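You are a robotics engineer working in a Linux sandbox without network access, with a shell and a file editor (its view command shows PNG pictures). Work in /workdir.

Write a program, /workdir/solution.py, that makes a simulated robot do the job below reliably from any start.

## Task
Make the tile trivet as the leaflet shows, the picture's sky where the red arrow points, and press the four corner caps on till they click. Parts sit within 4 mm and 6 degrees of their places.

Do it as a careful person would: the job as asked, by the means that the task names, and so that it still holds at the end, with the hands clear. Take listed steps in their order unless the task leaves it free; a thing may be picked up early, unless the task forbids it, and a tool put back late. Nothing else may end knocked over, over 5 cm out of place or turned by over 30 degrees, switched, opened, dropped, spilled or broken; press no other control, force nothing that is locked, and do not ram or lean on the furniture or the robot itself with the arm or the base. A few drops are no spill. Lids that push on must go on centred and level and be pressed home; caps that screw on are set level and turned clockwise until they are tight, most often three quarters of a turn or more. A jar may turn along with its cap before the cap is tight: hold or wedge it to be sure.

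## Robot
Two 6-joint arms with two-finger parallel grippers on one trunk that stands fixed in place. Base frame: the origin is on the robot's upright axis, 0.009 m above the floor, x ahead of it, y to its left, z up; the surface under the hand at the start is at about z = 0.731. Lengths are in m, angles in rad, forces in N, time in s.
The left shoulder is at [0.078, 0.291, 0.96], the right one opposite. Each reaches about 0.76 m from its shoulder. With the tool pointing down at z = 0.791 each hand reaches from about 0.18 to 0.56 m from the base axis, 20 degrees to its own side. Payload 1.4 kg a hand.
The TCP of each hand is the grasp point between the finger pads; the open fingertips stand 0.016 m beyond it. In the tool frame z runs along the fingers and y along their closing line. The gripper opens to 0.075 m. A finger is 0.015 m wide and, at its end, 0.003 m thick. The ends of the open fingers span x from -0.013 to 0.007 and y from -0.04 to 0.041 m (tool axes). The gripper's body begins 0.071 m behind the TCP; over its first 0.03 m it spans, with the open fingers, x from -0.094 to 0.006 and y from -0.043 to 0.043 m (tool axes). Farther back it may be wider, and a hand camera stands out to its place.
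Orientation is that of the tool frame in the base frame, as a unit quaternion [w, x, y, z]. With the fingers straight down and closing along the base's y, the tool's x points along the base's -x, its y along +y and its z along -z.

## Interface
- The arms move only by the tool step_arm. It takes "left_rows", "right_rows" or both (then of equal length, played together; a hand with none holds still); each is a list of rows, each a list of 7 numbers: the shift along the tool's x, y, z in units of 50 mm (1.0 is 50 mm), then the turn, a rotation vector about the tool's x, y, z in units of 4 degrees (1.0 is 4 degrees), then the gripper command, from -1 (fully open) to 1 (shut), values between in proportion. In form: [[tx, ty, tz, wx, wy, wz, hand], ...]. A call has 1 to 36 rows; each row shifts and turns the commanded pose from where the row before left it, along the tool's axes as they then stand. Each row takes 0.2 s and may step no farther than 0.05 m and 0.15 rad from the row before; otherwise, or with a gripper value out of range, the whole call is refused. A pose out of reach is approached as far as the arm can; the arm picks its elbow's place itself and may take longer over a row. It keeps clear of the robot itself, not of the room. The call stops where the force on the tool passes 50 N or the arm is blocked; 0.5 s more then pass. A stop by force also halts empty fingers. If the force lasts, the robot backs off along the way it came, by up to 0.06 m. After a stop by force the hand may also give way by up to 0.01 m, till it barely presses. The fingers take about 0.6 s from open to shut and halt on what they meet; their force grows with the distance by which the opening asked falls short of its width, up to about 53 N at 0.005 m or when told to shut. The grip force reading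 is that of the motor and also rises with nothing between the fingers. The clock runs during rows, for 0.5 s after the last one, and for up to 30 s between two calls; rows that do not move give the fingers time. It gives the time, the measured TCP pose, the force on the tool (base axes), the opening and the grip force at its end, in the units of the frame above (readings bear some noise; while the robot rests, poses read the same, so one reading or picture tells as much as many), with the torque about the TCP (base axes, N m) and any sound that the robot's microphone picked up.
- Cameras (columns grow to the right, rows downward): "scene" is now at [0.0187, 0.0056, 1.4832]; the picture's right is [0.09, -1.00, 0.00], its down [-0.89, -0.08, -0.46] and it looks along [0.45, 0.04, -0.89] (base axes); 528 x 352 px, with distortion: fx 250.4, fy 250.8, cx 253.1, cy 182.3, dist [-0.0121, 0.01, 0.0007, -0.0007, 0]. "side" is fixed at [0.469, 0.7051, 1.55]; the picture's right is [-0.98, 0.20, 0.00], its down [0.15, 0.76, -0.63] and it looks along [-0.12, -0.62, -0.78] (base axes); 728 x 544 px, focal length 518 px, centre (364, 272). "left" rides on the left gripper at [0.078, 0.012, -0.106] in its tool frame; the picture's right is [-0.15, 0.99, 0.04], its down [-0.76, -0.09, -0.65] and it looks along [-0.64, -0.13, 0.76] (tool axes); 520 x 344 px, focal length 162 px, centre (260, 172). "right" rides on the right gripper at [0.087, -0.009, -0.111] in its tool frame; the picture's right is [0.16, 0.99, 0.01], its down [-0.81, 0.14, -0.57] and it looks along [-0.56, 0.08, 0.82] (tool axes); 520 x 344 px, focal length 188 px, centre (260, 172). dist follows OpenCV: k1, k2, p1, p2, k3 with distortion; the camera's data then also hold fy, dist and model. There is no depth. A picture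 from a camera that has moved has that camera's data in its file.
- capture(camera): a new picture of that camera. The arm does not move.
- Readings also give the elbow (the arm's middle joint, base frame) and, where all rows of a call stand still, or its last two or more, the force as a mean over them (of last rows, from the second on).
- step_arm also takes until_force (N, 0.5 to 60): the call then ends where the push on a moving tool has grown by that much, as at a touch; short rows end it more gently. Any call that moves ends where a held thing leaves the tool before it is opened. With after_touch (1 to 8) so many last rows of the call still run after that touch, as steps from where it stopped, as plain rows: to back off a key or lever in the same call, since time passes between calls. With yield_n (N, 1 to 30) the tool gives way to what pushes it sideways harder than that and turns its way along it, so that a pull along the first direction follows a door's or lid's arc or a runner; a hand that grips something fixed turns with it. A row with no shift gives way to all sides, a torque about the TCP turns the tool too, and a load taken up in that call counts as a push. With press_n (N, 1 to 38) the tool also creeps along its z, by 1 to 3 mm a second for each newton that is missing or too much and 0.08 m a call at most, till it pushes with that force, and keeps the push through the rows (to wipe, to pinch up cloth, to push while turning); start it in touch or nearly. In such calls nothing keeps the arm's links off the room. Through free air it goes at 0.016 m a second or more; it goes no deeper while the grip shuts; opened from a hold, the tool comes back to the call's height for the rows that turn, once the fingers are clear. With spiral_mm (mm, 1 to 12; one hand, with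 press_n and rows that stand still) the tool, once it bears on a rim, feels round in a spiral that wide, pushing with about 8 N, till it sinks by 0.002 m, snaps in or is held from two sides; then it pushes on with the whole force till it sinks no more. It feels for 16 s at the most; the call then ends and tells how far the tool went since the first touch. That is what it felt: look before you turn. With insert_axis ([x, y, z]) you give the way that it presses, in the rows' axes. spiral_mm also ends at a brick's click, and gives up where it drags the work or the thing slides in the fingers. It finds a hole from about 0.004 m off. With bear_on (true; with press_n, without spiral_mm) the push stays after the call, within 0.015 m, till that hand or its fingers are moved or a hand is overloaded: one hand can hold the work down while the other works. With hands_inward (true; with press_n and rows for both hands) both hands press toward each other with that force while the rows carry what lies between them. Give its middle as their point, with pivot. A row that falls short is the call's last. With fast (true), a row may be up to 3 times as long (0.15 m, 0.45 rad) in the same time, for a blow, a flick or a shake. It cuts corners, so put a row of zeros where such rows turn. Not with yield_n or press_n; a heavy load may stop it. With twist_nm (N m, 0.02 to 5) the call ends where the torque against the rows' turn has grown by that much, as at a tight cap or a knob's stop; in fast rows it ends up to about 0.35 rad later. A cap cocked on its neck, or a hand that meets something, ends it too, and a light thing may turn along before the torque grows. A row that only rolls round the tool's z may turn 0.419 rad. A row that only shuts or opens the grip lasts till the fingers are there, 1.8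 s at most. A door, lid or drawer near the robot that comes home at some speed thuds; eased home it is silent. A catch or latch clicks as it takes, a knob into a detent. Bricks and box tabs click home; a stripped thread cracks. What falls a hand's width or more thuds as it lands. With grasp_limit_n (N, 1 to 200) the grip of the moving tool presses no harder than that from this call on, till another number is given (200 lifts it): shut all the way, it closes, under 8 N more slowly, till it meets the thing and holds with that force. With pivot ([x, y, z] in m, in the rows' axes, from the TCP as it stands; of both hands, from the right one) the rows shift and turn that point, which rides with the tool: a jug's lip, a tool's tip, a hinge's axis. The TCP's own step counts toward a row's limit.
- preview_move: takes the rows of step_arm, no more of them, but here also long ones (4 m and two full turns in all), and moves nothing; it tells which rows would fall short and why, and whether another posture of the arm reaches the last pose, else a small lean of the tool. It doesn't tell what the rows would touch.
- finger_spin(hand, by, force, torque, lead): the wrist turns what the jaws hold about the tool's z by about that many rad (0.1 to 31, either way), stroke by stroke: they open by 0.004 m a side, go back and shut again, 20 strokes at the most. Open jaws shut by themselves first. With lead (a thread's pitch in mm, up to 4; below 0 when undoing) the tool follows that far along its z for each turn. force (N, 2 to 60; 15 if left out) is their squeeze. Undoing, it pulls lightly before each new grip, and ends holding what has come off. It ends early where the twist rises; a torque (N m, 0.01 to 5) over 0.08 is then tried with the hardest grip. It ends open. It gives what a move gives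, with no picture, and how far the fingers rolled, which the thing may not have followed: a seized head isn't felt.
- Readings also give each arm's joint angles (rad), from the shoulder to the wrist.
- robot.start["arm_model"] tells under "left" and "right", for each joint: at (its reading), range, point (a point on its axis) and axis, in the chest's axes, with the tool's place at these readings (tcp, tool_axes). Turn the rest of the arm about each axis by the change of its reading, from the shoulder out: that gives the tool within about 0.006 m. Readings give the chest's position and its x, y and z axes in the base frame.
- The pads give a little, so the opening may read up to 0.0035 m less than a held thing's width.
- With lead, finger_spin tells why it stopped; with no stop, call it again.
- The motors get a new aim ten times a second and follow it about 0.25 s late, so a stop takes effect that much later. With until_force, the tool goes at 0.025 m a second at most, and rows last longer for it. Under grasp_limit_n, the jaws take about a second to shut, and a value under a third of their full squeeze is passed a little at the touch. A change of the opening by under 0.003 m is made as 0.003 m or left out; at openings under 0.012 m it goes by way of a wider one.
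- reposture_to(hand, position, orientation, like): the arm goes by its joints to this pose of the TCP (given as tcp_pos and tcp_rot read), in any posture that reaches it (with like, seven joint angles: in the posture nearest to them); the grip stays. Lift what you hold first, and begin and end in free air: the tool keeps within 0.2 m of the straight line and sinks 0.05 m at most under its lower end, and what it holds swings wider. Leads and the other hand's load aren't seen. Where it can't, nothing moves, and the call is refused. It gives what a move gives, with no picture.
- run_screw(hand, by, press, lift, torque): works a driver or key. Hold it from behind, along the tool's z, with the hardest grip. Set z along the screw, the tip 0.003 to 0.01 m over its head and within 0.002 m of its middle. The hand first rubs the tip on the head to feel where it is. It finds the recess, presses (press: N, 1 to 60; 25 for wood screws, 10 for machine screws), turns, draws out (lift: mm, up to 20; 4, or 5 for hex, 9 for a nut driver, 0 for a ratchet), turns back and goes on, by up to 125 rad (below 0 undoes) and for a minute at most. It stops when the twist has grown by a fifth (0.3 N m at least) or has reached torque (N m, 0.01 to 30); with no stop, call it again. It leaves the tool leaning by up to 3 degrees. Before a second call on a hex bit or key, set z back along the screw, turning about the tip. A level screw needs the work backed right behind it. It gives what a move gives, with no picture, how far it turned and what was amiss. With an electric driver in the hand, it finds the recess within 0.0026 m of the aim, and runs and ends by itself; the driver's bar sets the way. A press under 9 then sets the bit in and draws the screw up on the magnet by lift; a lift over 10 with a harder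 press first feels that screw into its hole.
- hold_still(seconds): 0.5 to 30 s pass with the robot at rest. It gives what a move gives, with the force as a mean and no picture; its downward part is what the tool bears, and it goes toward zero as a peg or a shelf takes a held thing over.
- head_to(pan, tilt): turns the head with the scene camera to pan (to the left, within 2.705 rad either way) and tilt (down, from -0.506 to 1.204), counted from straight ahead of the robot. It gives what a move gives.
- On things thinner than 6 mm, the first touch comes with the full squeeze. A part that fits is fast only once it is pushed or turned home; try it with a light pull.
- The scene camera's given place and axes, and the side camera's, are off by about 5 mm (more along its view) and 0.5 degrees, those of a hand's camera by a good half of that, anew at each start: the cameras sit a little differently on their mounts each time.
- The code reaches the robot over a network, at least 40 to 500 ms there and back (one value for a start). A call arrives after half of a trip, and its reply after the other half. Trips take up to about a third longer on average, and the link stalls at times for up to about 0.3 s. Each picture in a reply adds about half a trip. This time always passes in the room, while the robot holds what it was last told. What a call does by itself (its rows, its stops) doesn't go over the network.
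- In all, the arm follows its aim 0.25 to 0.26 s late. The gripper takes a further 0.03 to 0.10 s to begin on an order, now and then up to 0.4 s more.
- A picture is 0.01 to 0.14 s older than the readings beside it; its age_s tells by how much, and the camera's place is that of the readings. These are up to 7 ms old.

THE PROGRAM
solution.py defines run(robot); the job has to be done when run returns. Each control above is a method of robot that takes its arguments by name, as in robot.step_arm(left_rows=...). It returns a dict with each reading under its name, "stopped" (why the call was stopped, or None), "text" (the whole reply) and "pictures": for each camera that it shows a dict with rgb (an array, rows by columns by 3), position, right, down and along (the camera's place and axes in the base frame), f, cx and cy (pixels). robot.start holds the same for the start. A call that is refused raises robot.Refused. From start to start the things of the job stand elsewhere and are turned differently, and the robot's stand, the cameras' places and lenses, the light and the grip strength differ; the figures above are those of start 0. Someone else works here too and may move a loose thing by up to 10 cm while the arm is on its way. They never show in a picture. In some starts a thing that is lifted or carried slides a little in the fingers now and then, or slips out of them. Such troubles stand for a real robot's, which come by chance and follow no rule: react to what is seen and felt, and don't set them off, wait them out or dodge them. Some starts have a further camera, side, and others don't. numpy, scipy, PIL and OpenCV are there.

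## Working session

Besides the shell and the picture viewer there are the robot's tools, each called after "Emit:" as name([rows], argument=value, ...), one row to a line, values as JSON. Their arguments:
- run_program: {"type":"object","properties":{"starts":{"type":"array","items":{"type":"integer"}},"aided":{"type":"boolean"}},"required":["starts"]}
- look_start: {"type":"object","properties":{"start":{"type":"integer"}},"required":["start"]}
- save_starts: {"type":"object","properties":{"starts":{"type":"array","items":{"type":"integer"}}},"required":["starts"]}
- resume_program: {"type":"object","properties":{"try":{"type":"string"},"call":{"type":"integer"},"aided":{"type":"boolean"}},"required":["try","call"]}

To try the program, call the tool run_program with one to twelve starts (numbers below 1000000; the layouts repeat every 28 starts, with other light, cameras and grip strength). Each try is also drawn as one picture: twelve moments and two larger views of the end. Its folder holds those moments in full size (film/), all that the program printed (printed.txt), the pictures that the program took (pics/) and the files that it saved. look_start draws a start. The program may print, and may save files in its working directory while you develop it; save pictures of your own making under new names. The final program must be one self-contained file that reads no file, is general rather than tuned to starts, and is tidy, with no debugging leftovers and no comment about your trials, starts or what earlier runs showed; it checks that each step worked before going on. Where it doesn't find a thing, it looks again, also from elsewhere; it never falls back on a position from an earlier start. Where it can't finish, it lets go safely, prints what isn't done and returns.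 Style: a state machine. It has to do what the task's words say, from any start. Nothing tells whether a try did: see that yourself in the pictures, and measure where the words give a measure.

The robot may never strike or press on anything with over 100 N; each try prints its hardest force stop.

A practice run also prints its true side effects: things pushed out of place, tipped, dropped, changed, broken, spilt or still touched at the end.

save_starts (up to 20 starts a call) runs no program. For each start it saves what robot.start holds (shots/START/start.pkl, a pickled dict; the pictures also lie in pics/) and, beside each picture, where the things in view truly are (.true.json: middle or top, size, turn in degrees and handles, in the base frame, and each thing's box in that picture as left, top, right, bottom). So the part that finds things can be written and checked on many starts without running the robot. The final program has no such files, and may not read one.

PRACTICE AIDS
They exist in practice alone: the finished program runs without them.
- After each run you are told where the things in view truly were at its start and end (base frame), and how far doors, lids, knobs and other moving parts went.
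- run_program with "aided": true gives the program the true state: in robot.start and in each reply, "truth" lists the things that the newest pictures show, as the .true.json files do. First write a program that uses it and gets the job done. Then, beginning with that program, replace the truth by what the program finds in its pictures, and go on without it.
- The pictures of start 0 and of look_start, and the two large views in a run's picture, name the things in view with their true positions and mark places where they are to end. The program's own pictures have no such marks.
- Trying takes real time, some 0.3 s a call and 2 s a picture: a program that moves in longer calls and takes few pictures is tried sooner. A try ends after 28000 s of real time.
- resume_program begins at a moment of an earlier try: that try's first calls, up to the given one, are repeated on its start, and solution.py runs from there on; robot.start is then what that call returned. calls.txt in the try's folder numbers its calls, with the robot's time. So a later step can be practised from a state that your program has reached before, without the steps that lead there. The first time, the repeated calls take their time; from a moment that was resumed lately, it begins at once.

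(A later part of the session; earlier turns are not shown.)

View /workdir/v/a.png

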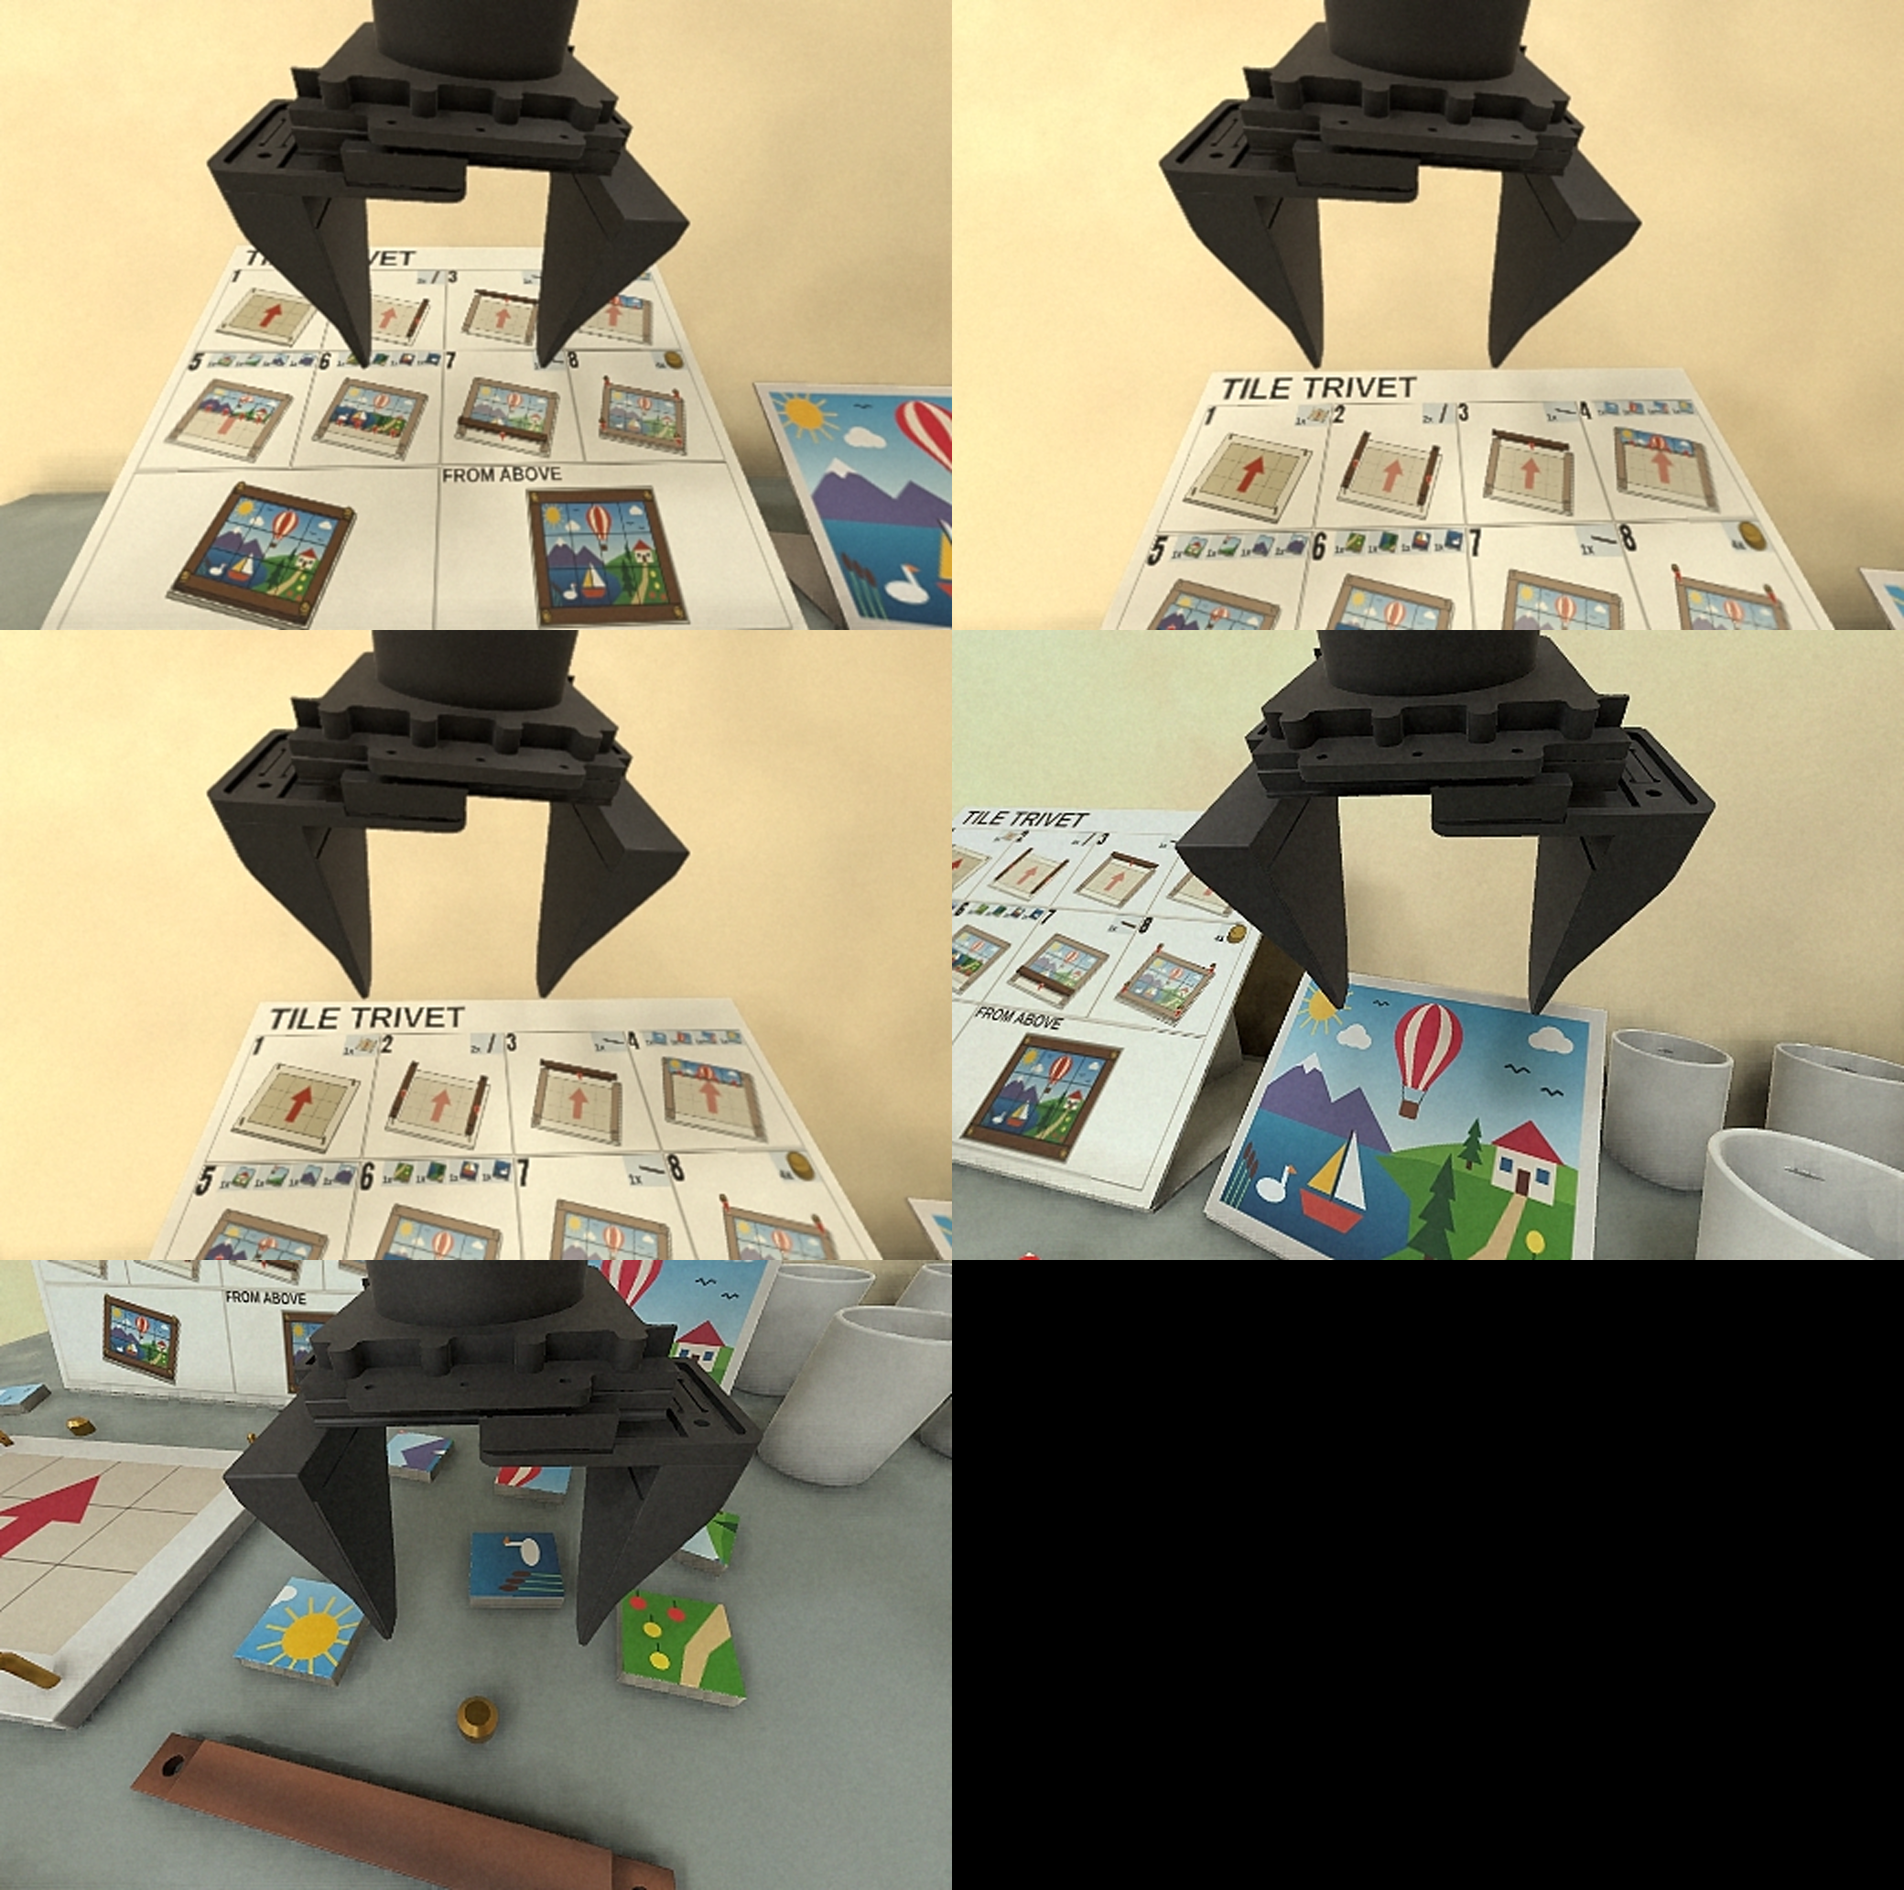

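View /workdir/v/b.png

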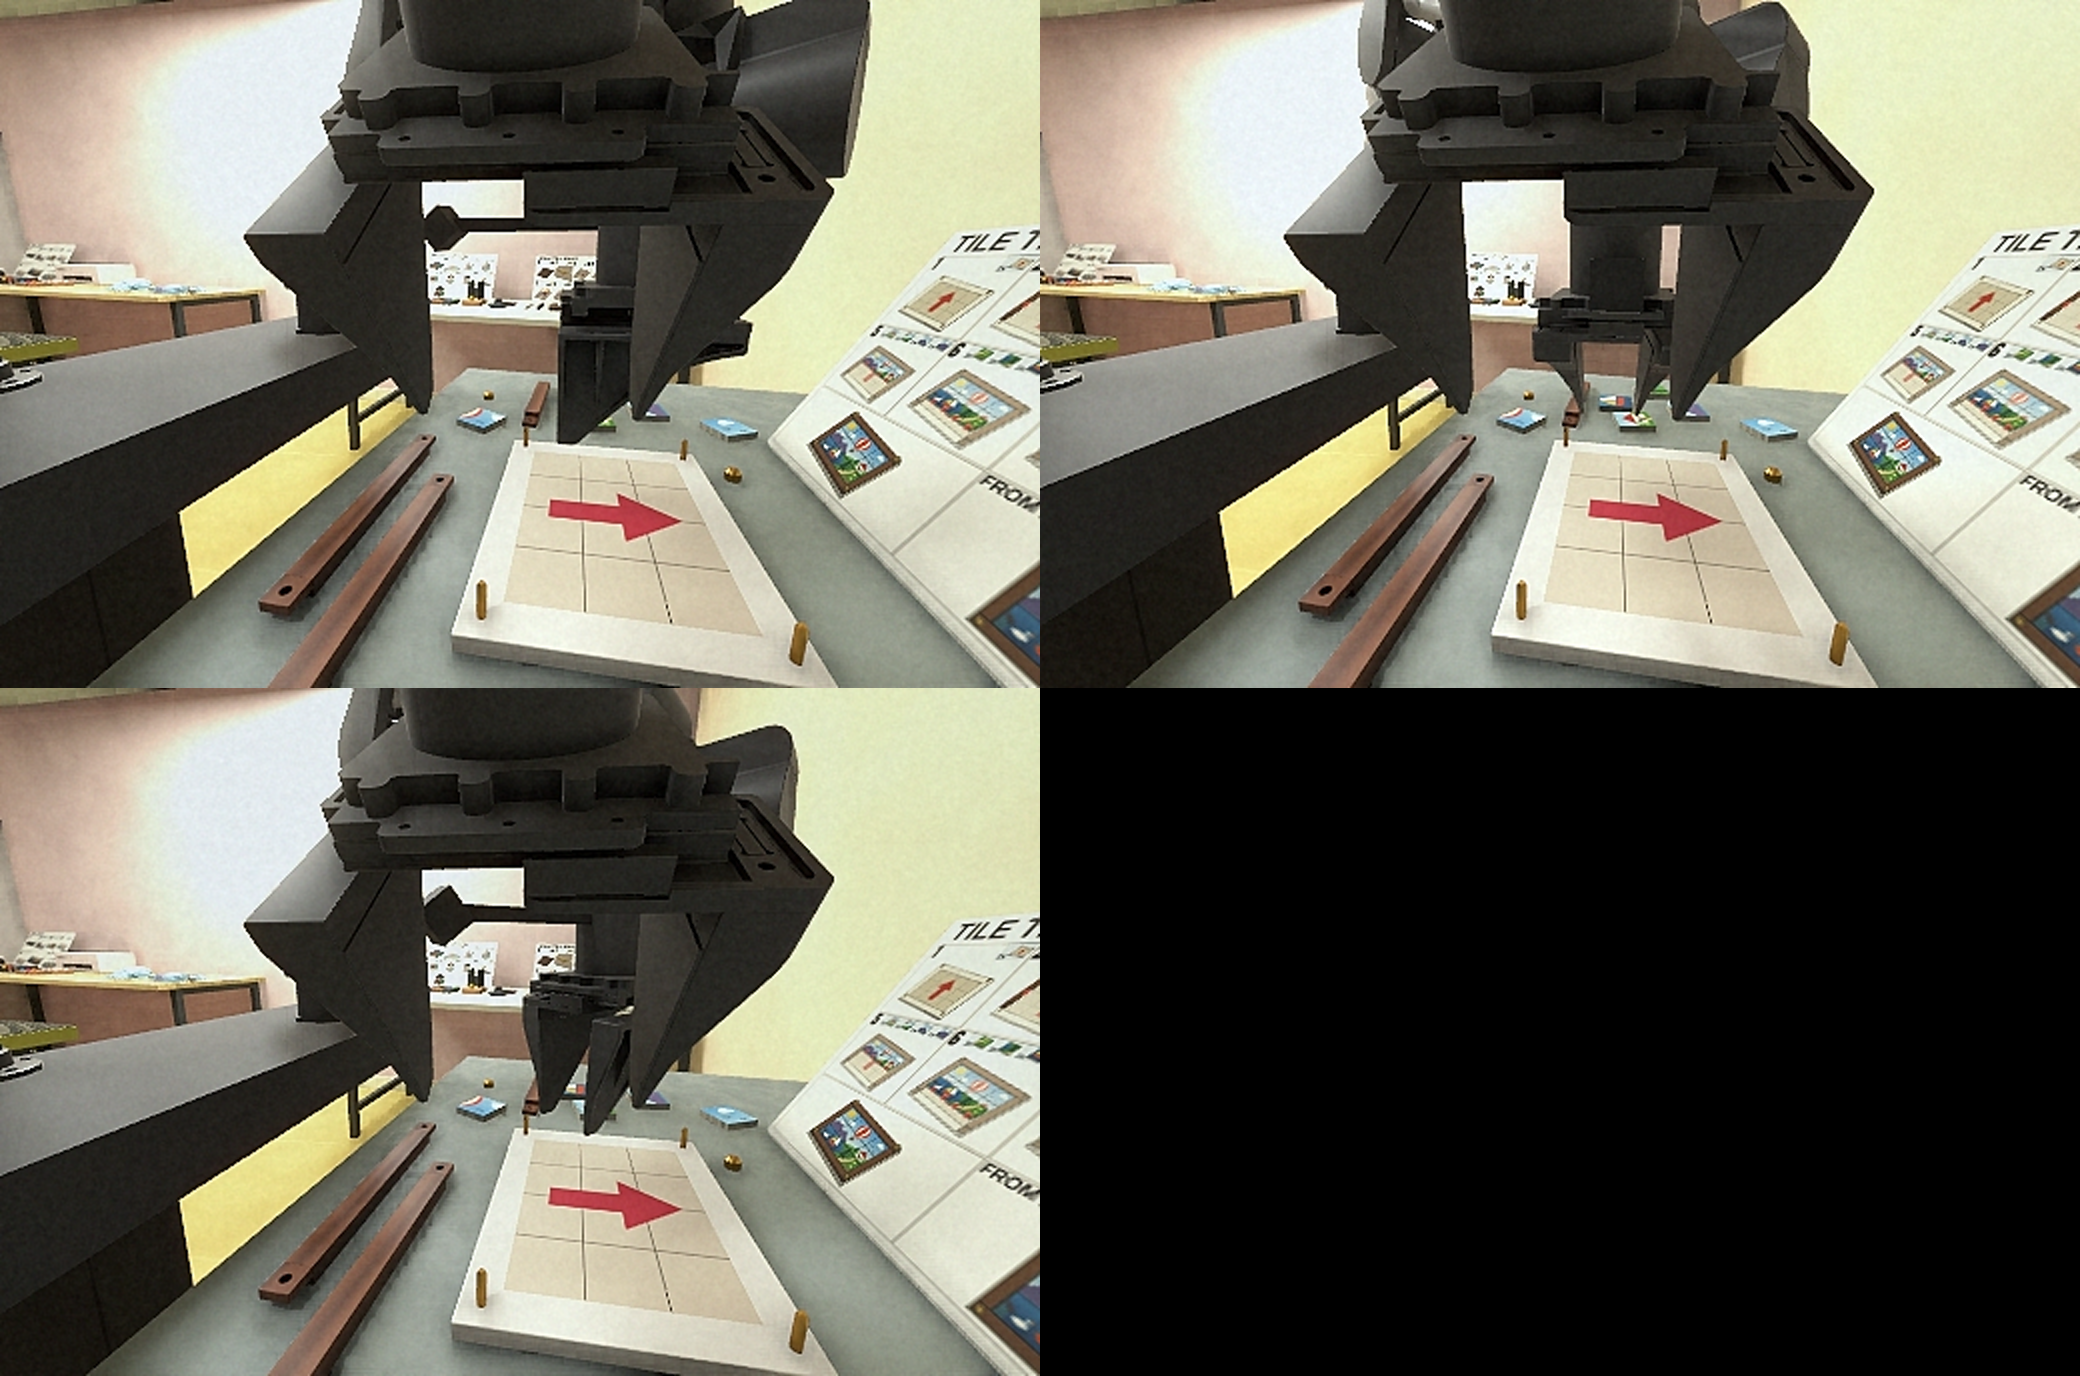

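```bash
cd /workdir && ls -la . exp dev runs v | head -120 && cat exp/base.py && cat dev/common.py
```

```text
.:
total 44
drwxr-xr-x  9 agent agent 4096 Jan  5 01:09 .
drwxr-xr-x 22 root  root  4096 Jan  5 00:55 ..
drwxr-xr-x  2 agent agent 4096 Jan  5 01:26 dev
drwxr-xr-x  2 agent agent 4096 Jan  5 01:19 exp
drwxr-xr-x  2 agent agent 4096 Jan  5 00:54 pics
drwxr-xr-x 10 agent agent 4096 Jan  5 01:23 runs
drwxr-xr-x 42 agent agent 4096 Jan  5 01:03 shots
-rw-r--r--  1 agent agent 7550 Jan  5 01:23 solution.py
drwxr-xr-x  3 agent agent 4096 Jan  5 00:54 start0
drwxr-xr-x  2 agent agent 4096 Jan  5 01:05 v

dev:
total 116332
drwxr-xr-x 2 agent agent     4096 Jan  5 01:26 .
drwxr-xr-x 9 agent agent     4096 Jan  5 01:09 ..
-rw-r--r-- 1 agent agent     4750 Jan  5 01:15 cal.py
-rw-r--r-- 1 agent agent 43401156 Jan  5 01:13 cal0.pkl
-rw-r--r-- 1 agent agent 43907525 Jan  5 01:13 cal10.pkl
-rw-r--r-- 1 agent agent     2361 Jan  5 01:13 cal2.py
-rw-r--r-- 1 agent agent 31766712 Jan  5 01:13 cal21.pkl
-rw-r--r-- 1 agent agent     1558 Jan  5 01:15 cal3.py
-rw-r--r-- 1 agent agent      814 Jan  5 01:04 common.py
-rw-r--r-- 1 agent agent     1447 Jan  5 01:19 fine.py
-rw-r--r-- 1 agent agent      949 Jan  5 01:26 fine2.py

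exp:
total 24
drwxr-xr-x 2 agent agent 4096 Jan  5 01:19 .
drwxr-xr-x 9 agent agent 4096 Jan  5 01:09 ..
-rw-r--r-- 1 agent agent 3722 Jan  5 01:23 base.py
-rw-r--r-- 1 agent agent 1325 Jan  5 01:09 e1.py
-rw-r--r-- 1 agent agent 1559 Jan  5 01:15 e2.py
-rw-r--r-- 1 agent agent 3828 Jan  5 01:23 e3.py

runs:
total 40
drwxr-xr-x 10 agent agent 4096 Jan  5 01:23 .
drwxr-xr-x  9 agent agent 4096 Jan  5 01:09 ..
drwxr-xr-x  4 agent agent 4096 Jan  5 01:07 003_start0
drwxr-xr-x  4 agent agent 4096 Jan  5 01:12 004_start0
drwxr-xr-x  4 agent agent 4096 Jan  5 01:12 004_start10
drwxr-xr-x  4 agent agent 4096 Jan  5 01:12 004_start21
drwxr-xr-x  4 agent agent 4096 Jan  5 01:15 005_start10
drwxr-xr-x  4 agent agent 4096 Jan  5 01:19 005_start21
drwxr-xr-x  4 agent agent 4096 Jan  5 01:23 006_start21
drwxr-xr-x  4 agent agent 4096 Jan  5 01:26 007_start21

v:
total 10028
drwxr-xr-x 2 agent agent    4096 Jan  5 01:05 .
drwxr-xr-x 9 agent agent    4096 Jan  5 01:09 ..
-rw-r--r-- 1 agent agent 4426106 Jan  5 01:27 a.png
-rw-r--r-- 1 agent agent 3037982 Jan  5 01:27 b.png
-rw-r--r-- 1 agent agent 2792804 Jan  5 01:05 c.png
import pickle, time
import numpy as np, cv2
from scipy.spatial.transform import Rotation
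np.set_printoptions(precision=4,suppress=True,linewidth=200)
DOWN=np.diag([-1.,1.,-1.])
def rot(v): return cv2.Rodrigues(np.asarray(v,float))[0]
def rvec(R): return Rotation.from_matrix(R).as_rotvec()
def rx(a): return rot([a,0,0])
def ry(a): return rot([0,a,0])
def rz(a): return rot([0,0,a])
def pose(R,p):
    T=np.eye(4); T[:3,:3]=R; T[:3,3]=p; return T
def inv(T): return pose(T[:3,:3].T,-T[:3,:3].T@T[:3,3])
def tool(p,yaw=0.,tilt=0.): return pose(rz(yaw)@ry(-tilt)@DOWN,p)
WR=np.array([-.044,0,-.1663])
BASE={'left':np.array([.06,.3,.96]),'right':np.array([.06,-.3,.96])}
L0,L1,L2,L3,BEND=.02,.264,.2522,.074,.2402
LO=np.array([-2.5,-1.53,.3,-1.53,-1.53,-2.05]); HI=np.array([2.5,2.05,3.05,1.53,1.53,2.05])
def fk(h,q):
    a=q[1]; b=a+q[2]-BEND; c=a+q[2]+q[3]
    W=BASE[h]+rz(q[0])@[L0+L1*np.sin(a)+L2*np.sin(b)+L3*np.sin(c),0,L1*np.cos(a)+L2*np.cos(b)+L3*np.cos(c)]
    R=rz(q[0])@ry(c-np.pi)@rx(q[4])@rz(q[5])@DOWN
    return pose(R,W-R@WR)
def ik(h,T,check=True):
    W=T[:3,3]+T[:3,:3]@WR-BASE[h]
    az=np.arctan2(W[1],W[0]); M=rz(-az)@T[:3,:3]@DOWN
    phi=np.arctan2(M[0,2],M[2,2]); a5=-np.arcsin(M[1,2]); a6=np.arctan2(M[1,0],M[1,1])
    r=np.hypot(W[0],W[1])-L0+L3*np.sin(phi); z=W[2]+L3*np.cos(phi)
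    c=(r*r+z*z-L1*L1-L2*L2)/(2*L1*L2)
    if abs(c)>1: return None
    e=np.arccos(c); a=np.arctan2(r,z)-np.arctan2(L2*np.sin(e),L1+L2*c)
    q=np.array([az,a,e+BEND,phi+np.pi-a-e-BEND,a5,a6])
    return q if not check or np.all((q>LO)&(q<HI)) else None
def campose(p): return pose(np.column_stack([p['right'],p['down'],p['along']]),p['position'])
class Arm:
    def __init__(s,robot,h):
        s.robot=robot; s.h=h; s.take(robot.start); s.cmd=s.T.copy(); s.grip=1-2*s.width/.075
    def take(s,r):
        s.r=r; h=s.h
        s.T=pose(Rotation.from_quat(r[h+'_tcp_rot'],scalar_first=True).as_matrix(),r[h+'_tcp_pos'])
        s.width=r[h+'_width']; s.F=np.array(r[h+'_contact_force'])
    def send(s,poses,**k):
        rows=[]
        for T in poses:
            D=inv(s.cmd)@T; s.cmd=T
            rows.append([float(x) for x in np.r_[D[:3,3]/.05,rvec(D[:3,:3])/np.radians(4),np.clip(s.grip,-1,1)]])
        for i in range(0,len(rows),36):
            s.take(s.robot.step_arm(**{s.h+'_rows':rows[i:i+36]},**k))
            if s.r['stopped']: print('STOP',s.r['stopped']); break
        return s.r
    def go(s,*Ts,step=.04):
        out=[]; A=s.cmd
        for T in Ts:
            q0=ik(s.h,A,False); q1=ik(s.h,T)
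            if q1 is None: print('unreachable',T[:3,3]); return
            n=1
            while True:
                P=[A]+[fk(s.h,q0+(q1-q0)*(i+1)/n) for i in range(n)]
                D=[inv(a)@b for a,b in zip(P,P[1:])]
                if max(max(np.linalg.norm(d[:3,3])/step,np.linalg.norm(rvec(d[:3,:3]))/.13) for d in D)<1: break
                n+=1
            out+=P[1:]; A=T
        return s.send(out)
    def line(s,T,step=.02,still=0,**k):
        A=s.cmd; d=T[:3,3]-A[:3,3]; w=rvec(A[:3,:3].T@T[:3,:3])
        n=int(max(np.linalg.norm(d)/step,np.linalg.norm(w)/.1))+1
        return s.send([pose(A[:3,:3]@rot(w*(i+1)/n),A[:3,3]+d*(i+1)/n) for i in range(n)]+[T]*still,**k)
    def open(s,w,**k):
        s.grip=1-2*w/.075; return s.send([s.cmd],**k)
    def err(s): return np.r_[(s.T[:3,3]-s.cmd[:3,3])*1000,np.degrees(rvec(s.T[:3,:3]@s.cmd[:3,:3].T))].round(1)
    def snap(s,tag=''):
        r=s.robot.capture(camera=s.h)
        return dict(tag=tag,h=s.h,pic=r['pictures'][s.h],T=s.T.copy(),cmd=s.cmd.copy(),q=s.r[s.h+'_joint angles'],width=s.width,truth=r.get('truth'))
    def park(s):
        g=1 if s.h=='left' else -1
        s.go(tool(BASE[s.h]+[.12,g*.26,.03],g*1.1))
import pickle, json, glob, numpy as np, cv2
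def load(s): return pickle.load(open(f'/workdir/shots/{s}/start.pkl','rb'))
def truth(s):
    T={}
    for f in glob.glob(f'/workdir/shots/{s}/pics/*.true.json'):
        for t in json.load(open(f))['things']:
            T[(t['name'],tuple(t['centre']))]=t
    return list(T.values())
def save(n,im): cv2.imwrite(f'/workdir/v/{n}.png',np.ascontiguousarray(im[...,::-1]) if im.ndim==3 else im)
def up(im,k,i=cv2.INTER_CUBIC): return cv2.resize(im,None,fx=k,fy=k,interpolation=i)
def grid(ims,n):
    h=max(i.shape[0] for i in ims); w=max(i.shape[1] for i in ims)
    r=(len(ims)+n-1)//n
    o=np.zeros((r*h,n*w,3),np.uint8)
    for k,i in enumerate(ims):
        if i.ndim==2: i=np.dstack([i]*3)
        o[k//n*h:k//n*h+i.shape[0],k%n*w:k%n*w+i.shape[1]]=i
    return o
```

```bash
cd /workdir && cat dev/cal.py && cat dev/cal2.py && cat exp/e3.py
```

```text
from common import *
exec(open('/workdir/exp/base.py').read())
from scipy.optimize import least_squares
from scipy.ndimage import gaussian_filter1d
ARROW=np.array([[0,54.8],[-31.3,7.25],[-11.8,7.25],[-11.8,-50.5],[11.8,-50.5],[11.8,7.25],[31.3,7.25]])/1000
def proj(pic,Pc): return Pc[...,:2]/Pc[...,2:]*pic['f']+[pic['cx']-.5,pic['cy']-.5]
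def app(T,P): return P@T[:3,:3].T+T[:3,3]
def seg(a,b,kind,col,tag,step=.003,trim=.002):
    a=np.r_[a,0][:3];b=np.r_[b,0][:3];L=np.linalg.norm(b-a);d=(b-a)/L
    return [np.r_[a+d*t,d,kind,col,tag] for t in np.linspace(trim,L-trim,int(L/step)+1)]
def board_edges():
    E=[]
    def poly(P,col,tag):
        for i in range(len(P)): E.extend(seg(P[i],P[(i+1)%len(P)],0,col,tag+i))
    poly(ARROW,[-.2,-.7,-.68],0)
    sq=np.array([[1,1],[-1,1],[-1,-1],[1,-1]])
    poly(sq*[.0965,.0724],[-.2,-.4,-.9],10); poly(sq*[.121,.097],[.58,.58,.58],20)
    G=[]
    for i,x in enumerate((-.0484,0,.0484)): G+=seg([x,-.072],[x,.072],1,[.58]*3,30+i)
    for i,y in enumerate((-.0242,.0242)): G+=seg([-.096,y],[.096,y],1,[.58]*3,40+i)
    E+=[g for g in G if cv2.pointPolygonTest((ARROW*1000).astype('f'),(g[0]*1000,g[1]*1000),True)<-4]
    return np.array(E)
def measure(pic,T,E,R,mask):
    Pc=app(T,E[:,:3]); ok=Pc[:,2]>.02; Pc[~ok,2]=1
    u=proj(pic,Pc); t=proj(pic,Pc+1e-4*E[:,3:6]@T[:3,:3].T)-u; t/=np.linalg.norm(t,axis=1)[:,None]
    n=np.c_[t[:,1],-t[:,0]]
    h,w=mask.shape; ok&=(u[:,0]>2)&(u[:,0]<w-3)&(u[:,1]>2)&(u[:,1]<h-3)
    ok[ok]&=mask[u[ok,1].round().astype(int),u[ok,0].round().astype(int)]
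    E,u,n=E[ok],u[ok],n[ok]
    s=np.arange(-R-3,R+3.1,.5); g=(u[:,None]+s[None,:,None]*n[:,None]).astype('f')
    pr=cv2.remap(pic['rgb'].astype('f'),g,None,cv2.INTER_LINEAR,borderMode=cv2.BORDER_REPLICATE)
    pr=(pr*E[:,None,7:10]).sum(2)
    r=np.where(E[:,6:7]==0,gaussian_filter1d(pr,1.4,1,order=1),2*gaussian_filter1d(pr,1.4,1,order=2))[:,5:-5]; s=s[5:-5]
    i=r[:,1:-1].argmax(1)+1; j=np.arange(len(i)); a,b,c=r[j,i-1],r[j,i],r[j,i+1]
    ok=(b>2)&(b>=a)&(b>=c); off=s[i]+.25*(a-c)/np.minimum(a-2*b+c,-1e-6)
    return E[ok],(u+off[:,None]*n)[ok],n[ok]
def fit(pic,T,E,mask,Rs=(12,8,4,2,2)):
    for R in Rs:
        e,m,n=measure(pic,T,E,R,mask)
        for it in range(5):
            Pc=app(T,e[:,:3]); r=((m-proj(pic,Pc))*n).sum(1)
            g=pic['f']/Pc[:,2:]*np.c_[n,-(n*Pc[:,:2]).sum(1)/Pc[:,2]]
            J=np.c_[g,np.cross(Pc,g)]; w=1/(1+(r/(R/5))**2)
            d=np.linalg.solve(J.T@(J*w[:,None])+np.eye(6),J.T@(w*r))
            T=pose(rot(d[3:]),d[:3])@T
    return T,e,r,m,n
def red(im):
    im=im.astype('f'); return (im[...,0]>1.8*im[...,1])&(im[...,0]>110)&(im[...,0]>1.6*im[...,2])
def init(pic,T0,k):
    cs=cv2.findContours(red(pic['rgb']).astype('u1'),cv2.RETR_EXTERNAL,cv2.CHAIN_APPROX_NONE)[0]
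    P=np.c_[ARROW*k,np.zeros(7)]
    for c in sorted(cs,key=cv2.contourArea)[::-1][:3]:
        a=cv2.approxPolyDP(c,2.2,True)[:,0].astype(float)
        if len(a)!=7: continue
        u=proj(pic,app(T0,P)); a=min((np.roll(a[::g],i,0) for i in range(7) for g in(1,-1)),key=lambda b:np.std(b-u,0).sum())
        f=lambda x:pose(rot(x[3:]),x[:3])@T0
        o=least_squares(lambda x:np.r_[(proj(pic,app(f(x),P))-a).ravel(),x[:3]/.01,x[3:]/.05],np.zeros(6))
        if o.cost<40: return f(o.x)
def free(pic): return ~cv2.dilate(cv2.morphologyEx((pic['rgb'].max(2)<62).astype('u1'),cv2.MORPH_OPEN,np.ones((4,4))),np.ones((7,7))).astype(bool)
if __name__=='__main__':
  for st in (21,0,10):
    d=pickle.load(open(f'../runs/004_start{st}/d.pkl','rb'))
    b=d['truth'][0]; k=(b['size'][0]+b['size'][1])/.436
    B=pose(rz(np.radians(b['yaw'])),b['centre'][:2]+[b['foot_top_z'][0]+.012*k])
    E=board_edges(); E[:,:3]*=k; out=[]
    for h in('left','right'):
      S=[s for s in d['snaps'] if s['h']==h and not s['tag']]; good=[]
      for ps in (0,1,2):
        for s in S:
            if 'C' in s: continue
            pic=s['pic']; C0=campose(pic)
            if ps==0: T=init(pic,inv(C0)@B,k)
            else:
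                g=min(good,key=lambda g:np.abs(np.subtract(g['q'],s['q'])).sum()); T=inv(C0@inv(campose(g['pic']))@g['C'])@B
            if T is None: continue
            T,e,r,m,n=fit(pic,T,E,free(pic))
            if np.median(abs(r))>.25 or len(r)<150: continue
            s['C']=B@inv(T); s['obs']=(e,m,n); s['r']=r; good.append(s)
      print(st,h,len(good))
      for s in good[:8 if st!=21 else 14]:
            Tt=s['C']@inv(campose(s['pic']))@s['T']
            print(len(s['r']),np.median(abs(s['r'])).round(2),ik(h,s['T']).round(2),((Tt-s['T'])[:3,3]*1000).round(1),np.degrees(rvec(Tt[:3,:3]@s['T'][:3,:3].T)).round(1),np.degrees(rvec(s['T'][:3,:3].T@Tt[:3,:3])).round(1))
      out+=good
    pickle.dump((out,B,k,d['truth']),open(f'cal{st}.pkl','wb'))
from cal import *
np.set_printoptions(precision=2,suppress=True,linewidth=200)
acc={}
for st in (21,0,10):
    out,B,k,tr=pickle.load(open(f'cal{st}.pkl','rb'))
    for s in out:
        e,m,n=s['obs']; pic=s['pic']; T=inv(B)@s['C']
        ray=np.c_[(m-[pic['cx']-.5,pic['cy']-.5])/pic['f'],np.ones(len(m))]@T[:3,:3].T
        P=T[:3,3]-ray*(T[2,3]/ray[:,2:]); dd=((P-e[:,:3])[:,:2]*np.c_[e[:,4],-e[:,3]]).sum(1)
        near=np.linalg.norm(P-T[:3,3],axis=1)<.19
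        for t,x in zip(e[near,10],dd[near]): acc.setdefault(int(t),[]).append(x*1000/k)
    for h in ('left','right'):
        S=[s for s in out if s['h']==h]
        X0=inv(S[0]['T'])@campose(S[0]['pic'])
        Q=[ik(h,campose(s['pic'])@inv(X0),False) for s in S]
        sg=[np.clip((ik(h,s['cmd'],False)-q)/.002,-1,1) for s,q in zip(S,Q)]
        def res(x,use):
            x=x*use; r=[]
            for s,q,g in zip(S,Q,sg):
                a=q[1];b=a+q[2]-BEND;c=a+q[2]+q[3]
                t4=np.sin(c)*.12*np.cos(q[4]); t3=t4+.5*np.sin(b); t2=t3+np.sin(a)*.9
                dq=x[:6]+np.array([0,x[18]*t2,x[19]*t3,x[20]*t4,x[21]*np.sin(q[4]),0])+x[22:28]*g+x[29:35]*(q-[0,.7,1.3,.8,0,0])
                T=pose(rot(x[9:12]),x[6:9]); Bc=B@pose(rot(x[15:18]),x[12:15])
                C=inv(B)@s['C']; C[:3,3]*=1+x[28]
                D=inv(fk(h,q+dq)@T)@Bc@C@inv(X0)
                r.append(np.r_[app(D,np.array([.03,0,.08]))*1000-[30,0,80],np.degrees(rvec(D[:3,:3]))*3])
            return np.array(r)
        for name,idx in (('off',np.r_[0:15,17,28]),('+tilt',np.r_[0:18,28]),('+grav',np.r_[0:15,17:22,28]),('+lash',np.r_[0:15,17:29]),('+gain',np.r_[0:15,17:22,28:35])):
            use=np.zeros(35); use[idx]=1
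            sd=np.r_[[.03]*6,[.003]*3,[.006]*3,[.001]*3,[.01]*3,[.03]*4,[.01]*6,.01,[.02]*6]
            o=least_squares(lambda x:np.r_[res(x,use).ravel()/.3,x/sd],np.zeros(35),loss='soft_l1',x_scale=sd)
            r=res(o.x,use); x=o.x
            print(st,h,name,r.std(0)/[1,1,1,3,3,3])
            if name in('+grav',): print('     off',np.degrees(x[:6]),'cam',x[6:9]*1e3,np.degrees(x[9:12]),'B',x[12:15]*1e3,np.degrees(x[17:18]),'g',np.degrees(x[18:22]),'s',x[28:29]*100)
            if name=='+lash': print('     ',np.degrees(x[22:28]))
            if name=='+gain': print('     ',x[29:35]*100)
print({t:round(float(np.median(v)),2) for t,v in sorted(acc.items())})
def run(robot):
    A={h:Arm(robot,h) for h in ('left','right')}; L=A['left']; R=A['right']
    tr=robot.start['truth']; b=tr[0]; zt=b['foot_top_z'][0]
    c=np.array(b['centre']); c[2]=zt+.012
    out=[]; log=open('log.txt','w')
    def snap(a,tag):
        s=a.snap(tag); s['F']=a.F; s['other']=[x.T.copy() for x in A.values()]; out.append(s)
    def say(a,tag): print(tag,(a.cmd[:3,3]*1000).round(1),a.err(),a.F,a.r['stopped'],file=log)
    try:
        R.park(); a=L
        T0=tool(c+[.05,0,.07],-.1,.3); a.go(T0); q=ik('left',T0); snap(a,'0')
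        def series(tag,f,n):
            V=[]
            for i in range(n): f(i); V.append(np.r_[a.err()[:3],(ik('left',a.T)-ik('left',a.cmd))*1000])
            print(tag,file=log)
            for k,v in enumerate(np.array(V).T[:7]): print('  ',' '.join(('%4.1f' if k<3 else '%4.0f')%x for x in v),file=log)
        def sh(d): return pose(a.cmd[:3,:3],a.cmd[:3,3]+np.array(d)/1000)
        series('tiny',lambda i:a.send([sh([.01,0,0])]),16)
        series('0.2',lambda i:a.send([sh([0,.2*(-1)**i,0])]),16)
        series('1',lambda i:a.send([sh([0,1*(-1)**i,0])]),20)
        series('5',lambda i:a.send([sh([0,0,6]),sh([0,0,6]),sh([0,0,0])]),20)
        series('slow',lambda i:a.send([sh([0,0,z]) for z in (8,8,7,6,5,4,3,2,1,0)]),12)
        # leaflet
        L.go(tool([.56,.1,.88],0,.35)); snap(L,'leaf'); L.go(tool([.62,.05,.93],0,.9)); snap(L,'leaf')
        L.go(tool([.66,.1,1.03],0,1.0)); snap(L,'leaf');L.go(tool([.66,.02,1.03],0,1.0)); snap(L,'leaf')
        L.go(tool([.4,.2,.9],0,0))
        tiles=[(t['name'],t['centre'],t['yaw']) for t in tr if 'tile' in t['name']]+[('path tile',[.425,-.31,.747],0)]
        for h in A:
            a=A[h]
            if h=='right': L.park(); a.go(tool([.4,-.3,.9],0,0))
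            for n,p,y in tiles:
                if (p[1]>0)!=(h=='left'): continue
                az=np.arctan2(*(p-BASE[h])[1::-1])
                for yaw in (az-.4,az+.4):
                    for t in np.arange(.3,1,.05):
                        T=tool(p+rz(yaw)@[.03,0,.06],yaw,t)
                        if ik(h,T) is not None and ik(h,T)[2]>.45: break
                    else: continue
                    a.go(T); snap(a,n)
        R.go(tool([.62,-.31,.9],0,.8)); snap(R,'card')
        R.go(tool([.45,-.25,.9],0,0))
        for p,t in (([.40,-.22,.80],.4),([.385,-.22,.79],.6),([.41,-.22,.79],0)): R.go(tool(p,0,t)); snap(R,'cap')
        R.go(tool([.4,-.25,.95],0,0))
        L.go(tool([.4,.2,.95],0,0)); L.open(.04)
        R.go(tool([.4,-.1,.93],np.pi/2,.7))
        for yaw in (0,-np.pi/2,np.pi/4):
            L.go(tool([.42,.03,.87],yaw,0)) if yaw>=0 else L.go(tool([.42,.07,.87],0,0),tool([.42,.07,.87],yaw,0))
            snap(R,'hand'); L.go(tool([.42,.1,.87],yaw,0))
        R.go(tool([.4,-.25,.95],0,0)); R.park()
        # touch
        a=L; a.open(0.02); p=c+[-.03,0,.03]; a.go(tool(p+[0,0,.05],0,0)); a.line(tool(p)); say(a,'above')
        for i in range(14):
            p[2]-=.002; a.line(tool(p),still=2); say(a,'down'); snap(a,'down')
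        p[2]=c[2]+.035; a.line(tool(p)); say(a,'up')
        for f in (2,4,8):
            a.line(tool(p-[0,0,.05]),step=.003,until_force=f); say(a,'until%d'%f); print(a.r['text'][:200] if f==4 else '',file=log); snap(a,'until')
            a.cmd=a.T.copy(); a.send([a.cmd]*2); say(a,'still'); a.line(tool(p)); say(a,'up')
        a.line(tool(p-[0,0,.016])); a.send([a.cmd]*10,press_n=12); say(a,'press'); print(a.r['text'][:300],file=log)
        a.cmd=a.T.copy(); snap(a,'press')
        T=a.cmd.copy(); T[:3,3]+=[-.02,0,0]; a.line(T,step=.004,press_n=12); say(a,'drag'); snap(a,'drag'); print(out[-1]['truth'][0],file=log)
        a.cmd=a.T.copy(); T=a.cmd.copy(); T[2,3]+=.05; a.line(T); say(a,'up')
    finally:
        pickle.dump(dict(snaps=out,truth=tr),open('d.pkl','wb')); log.close()
```

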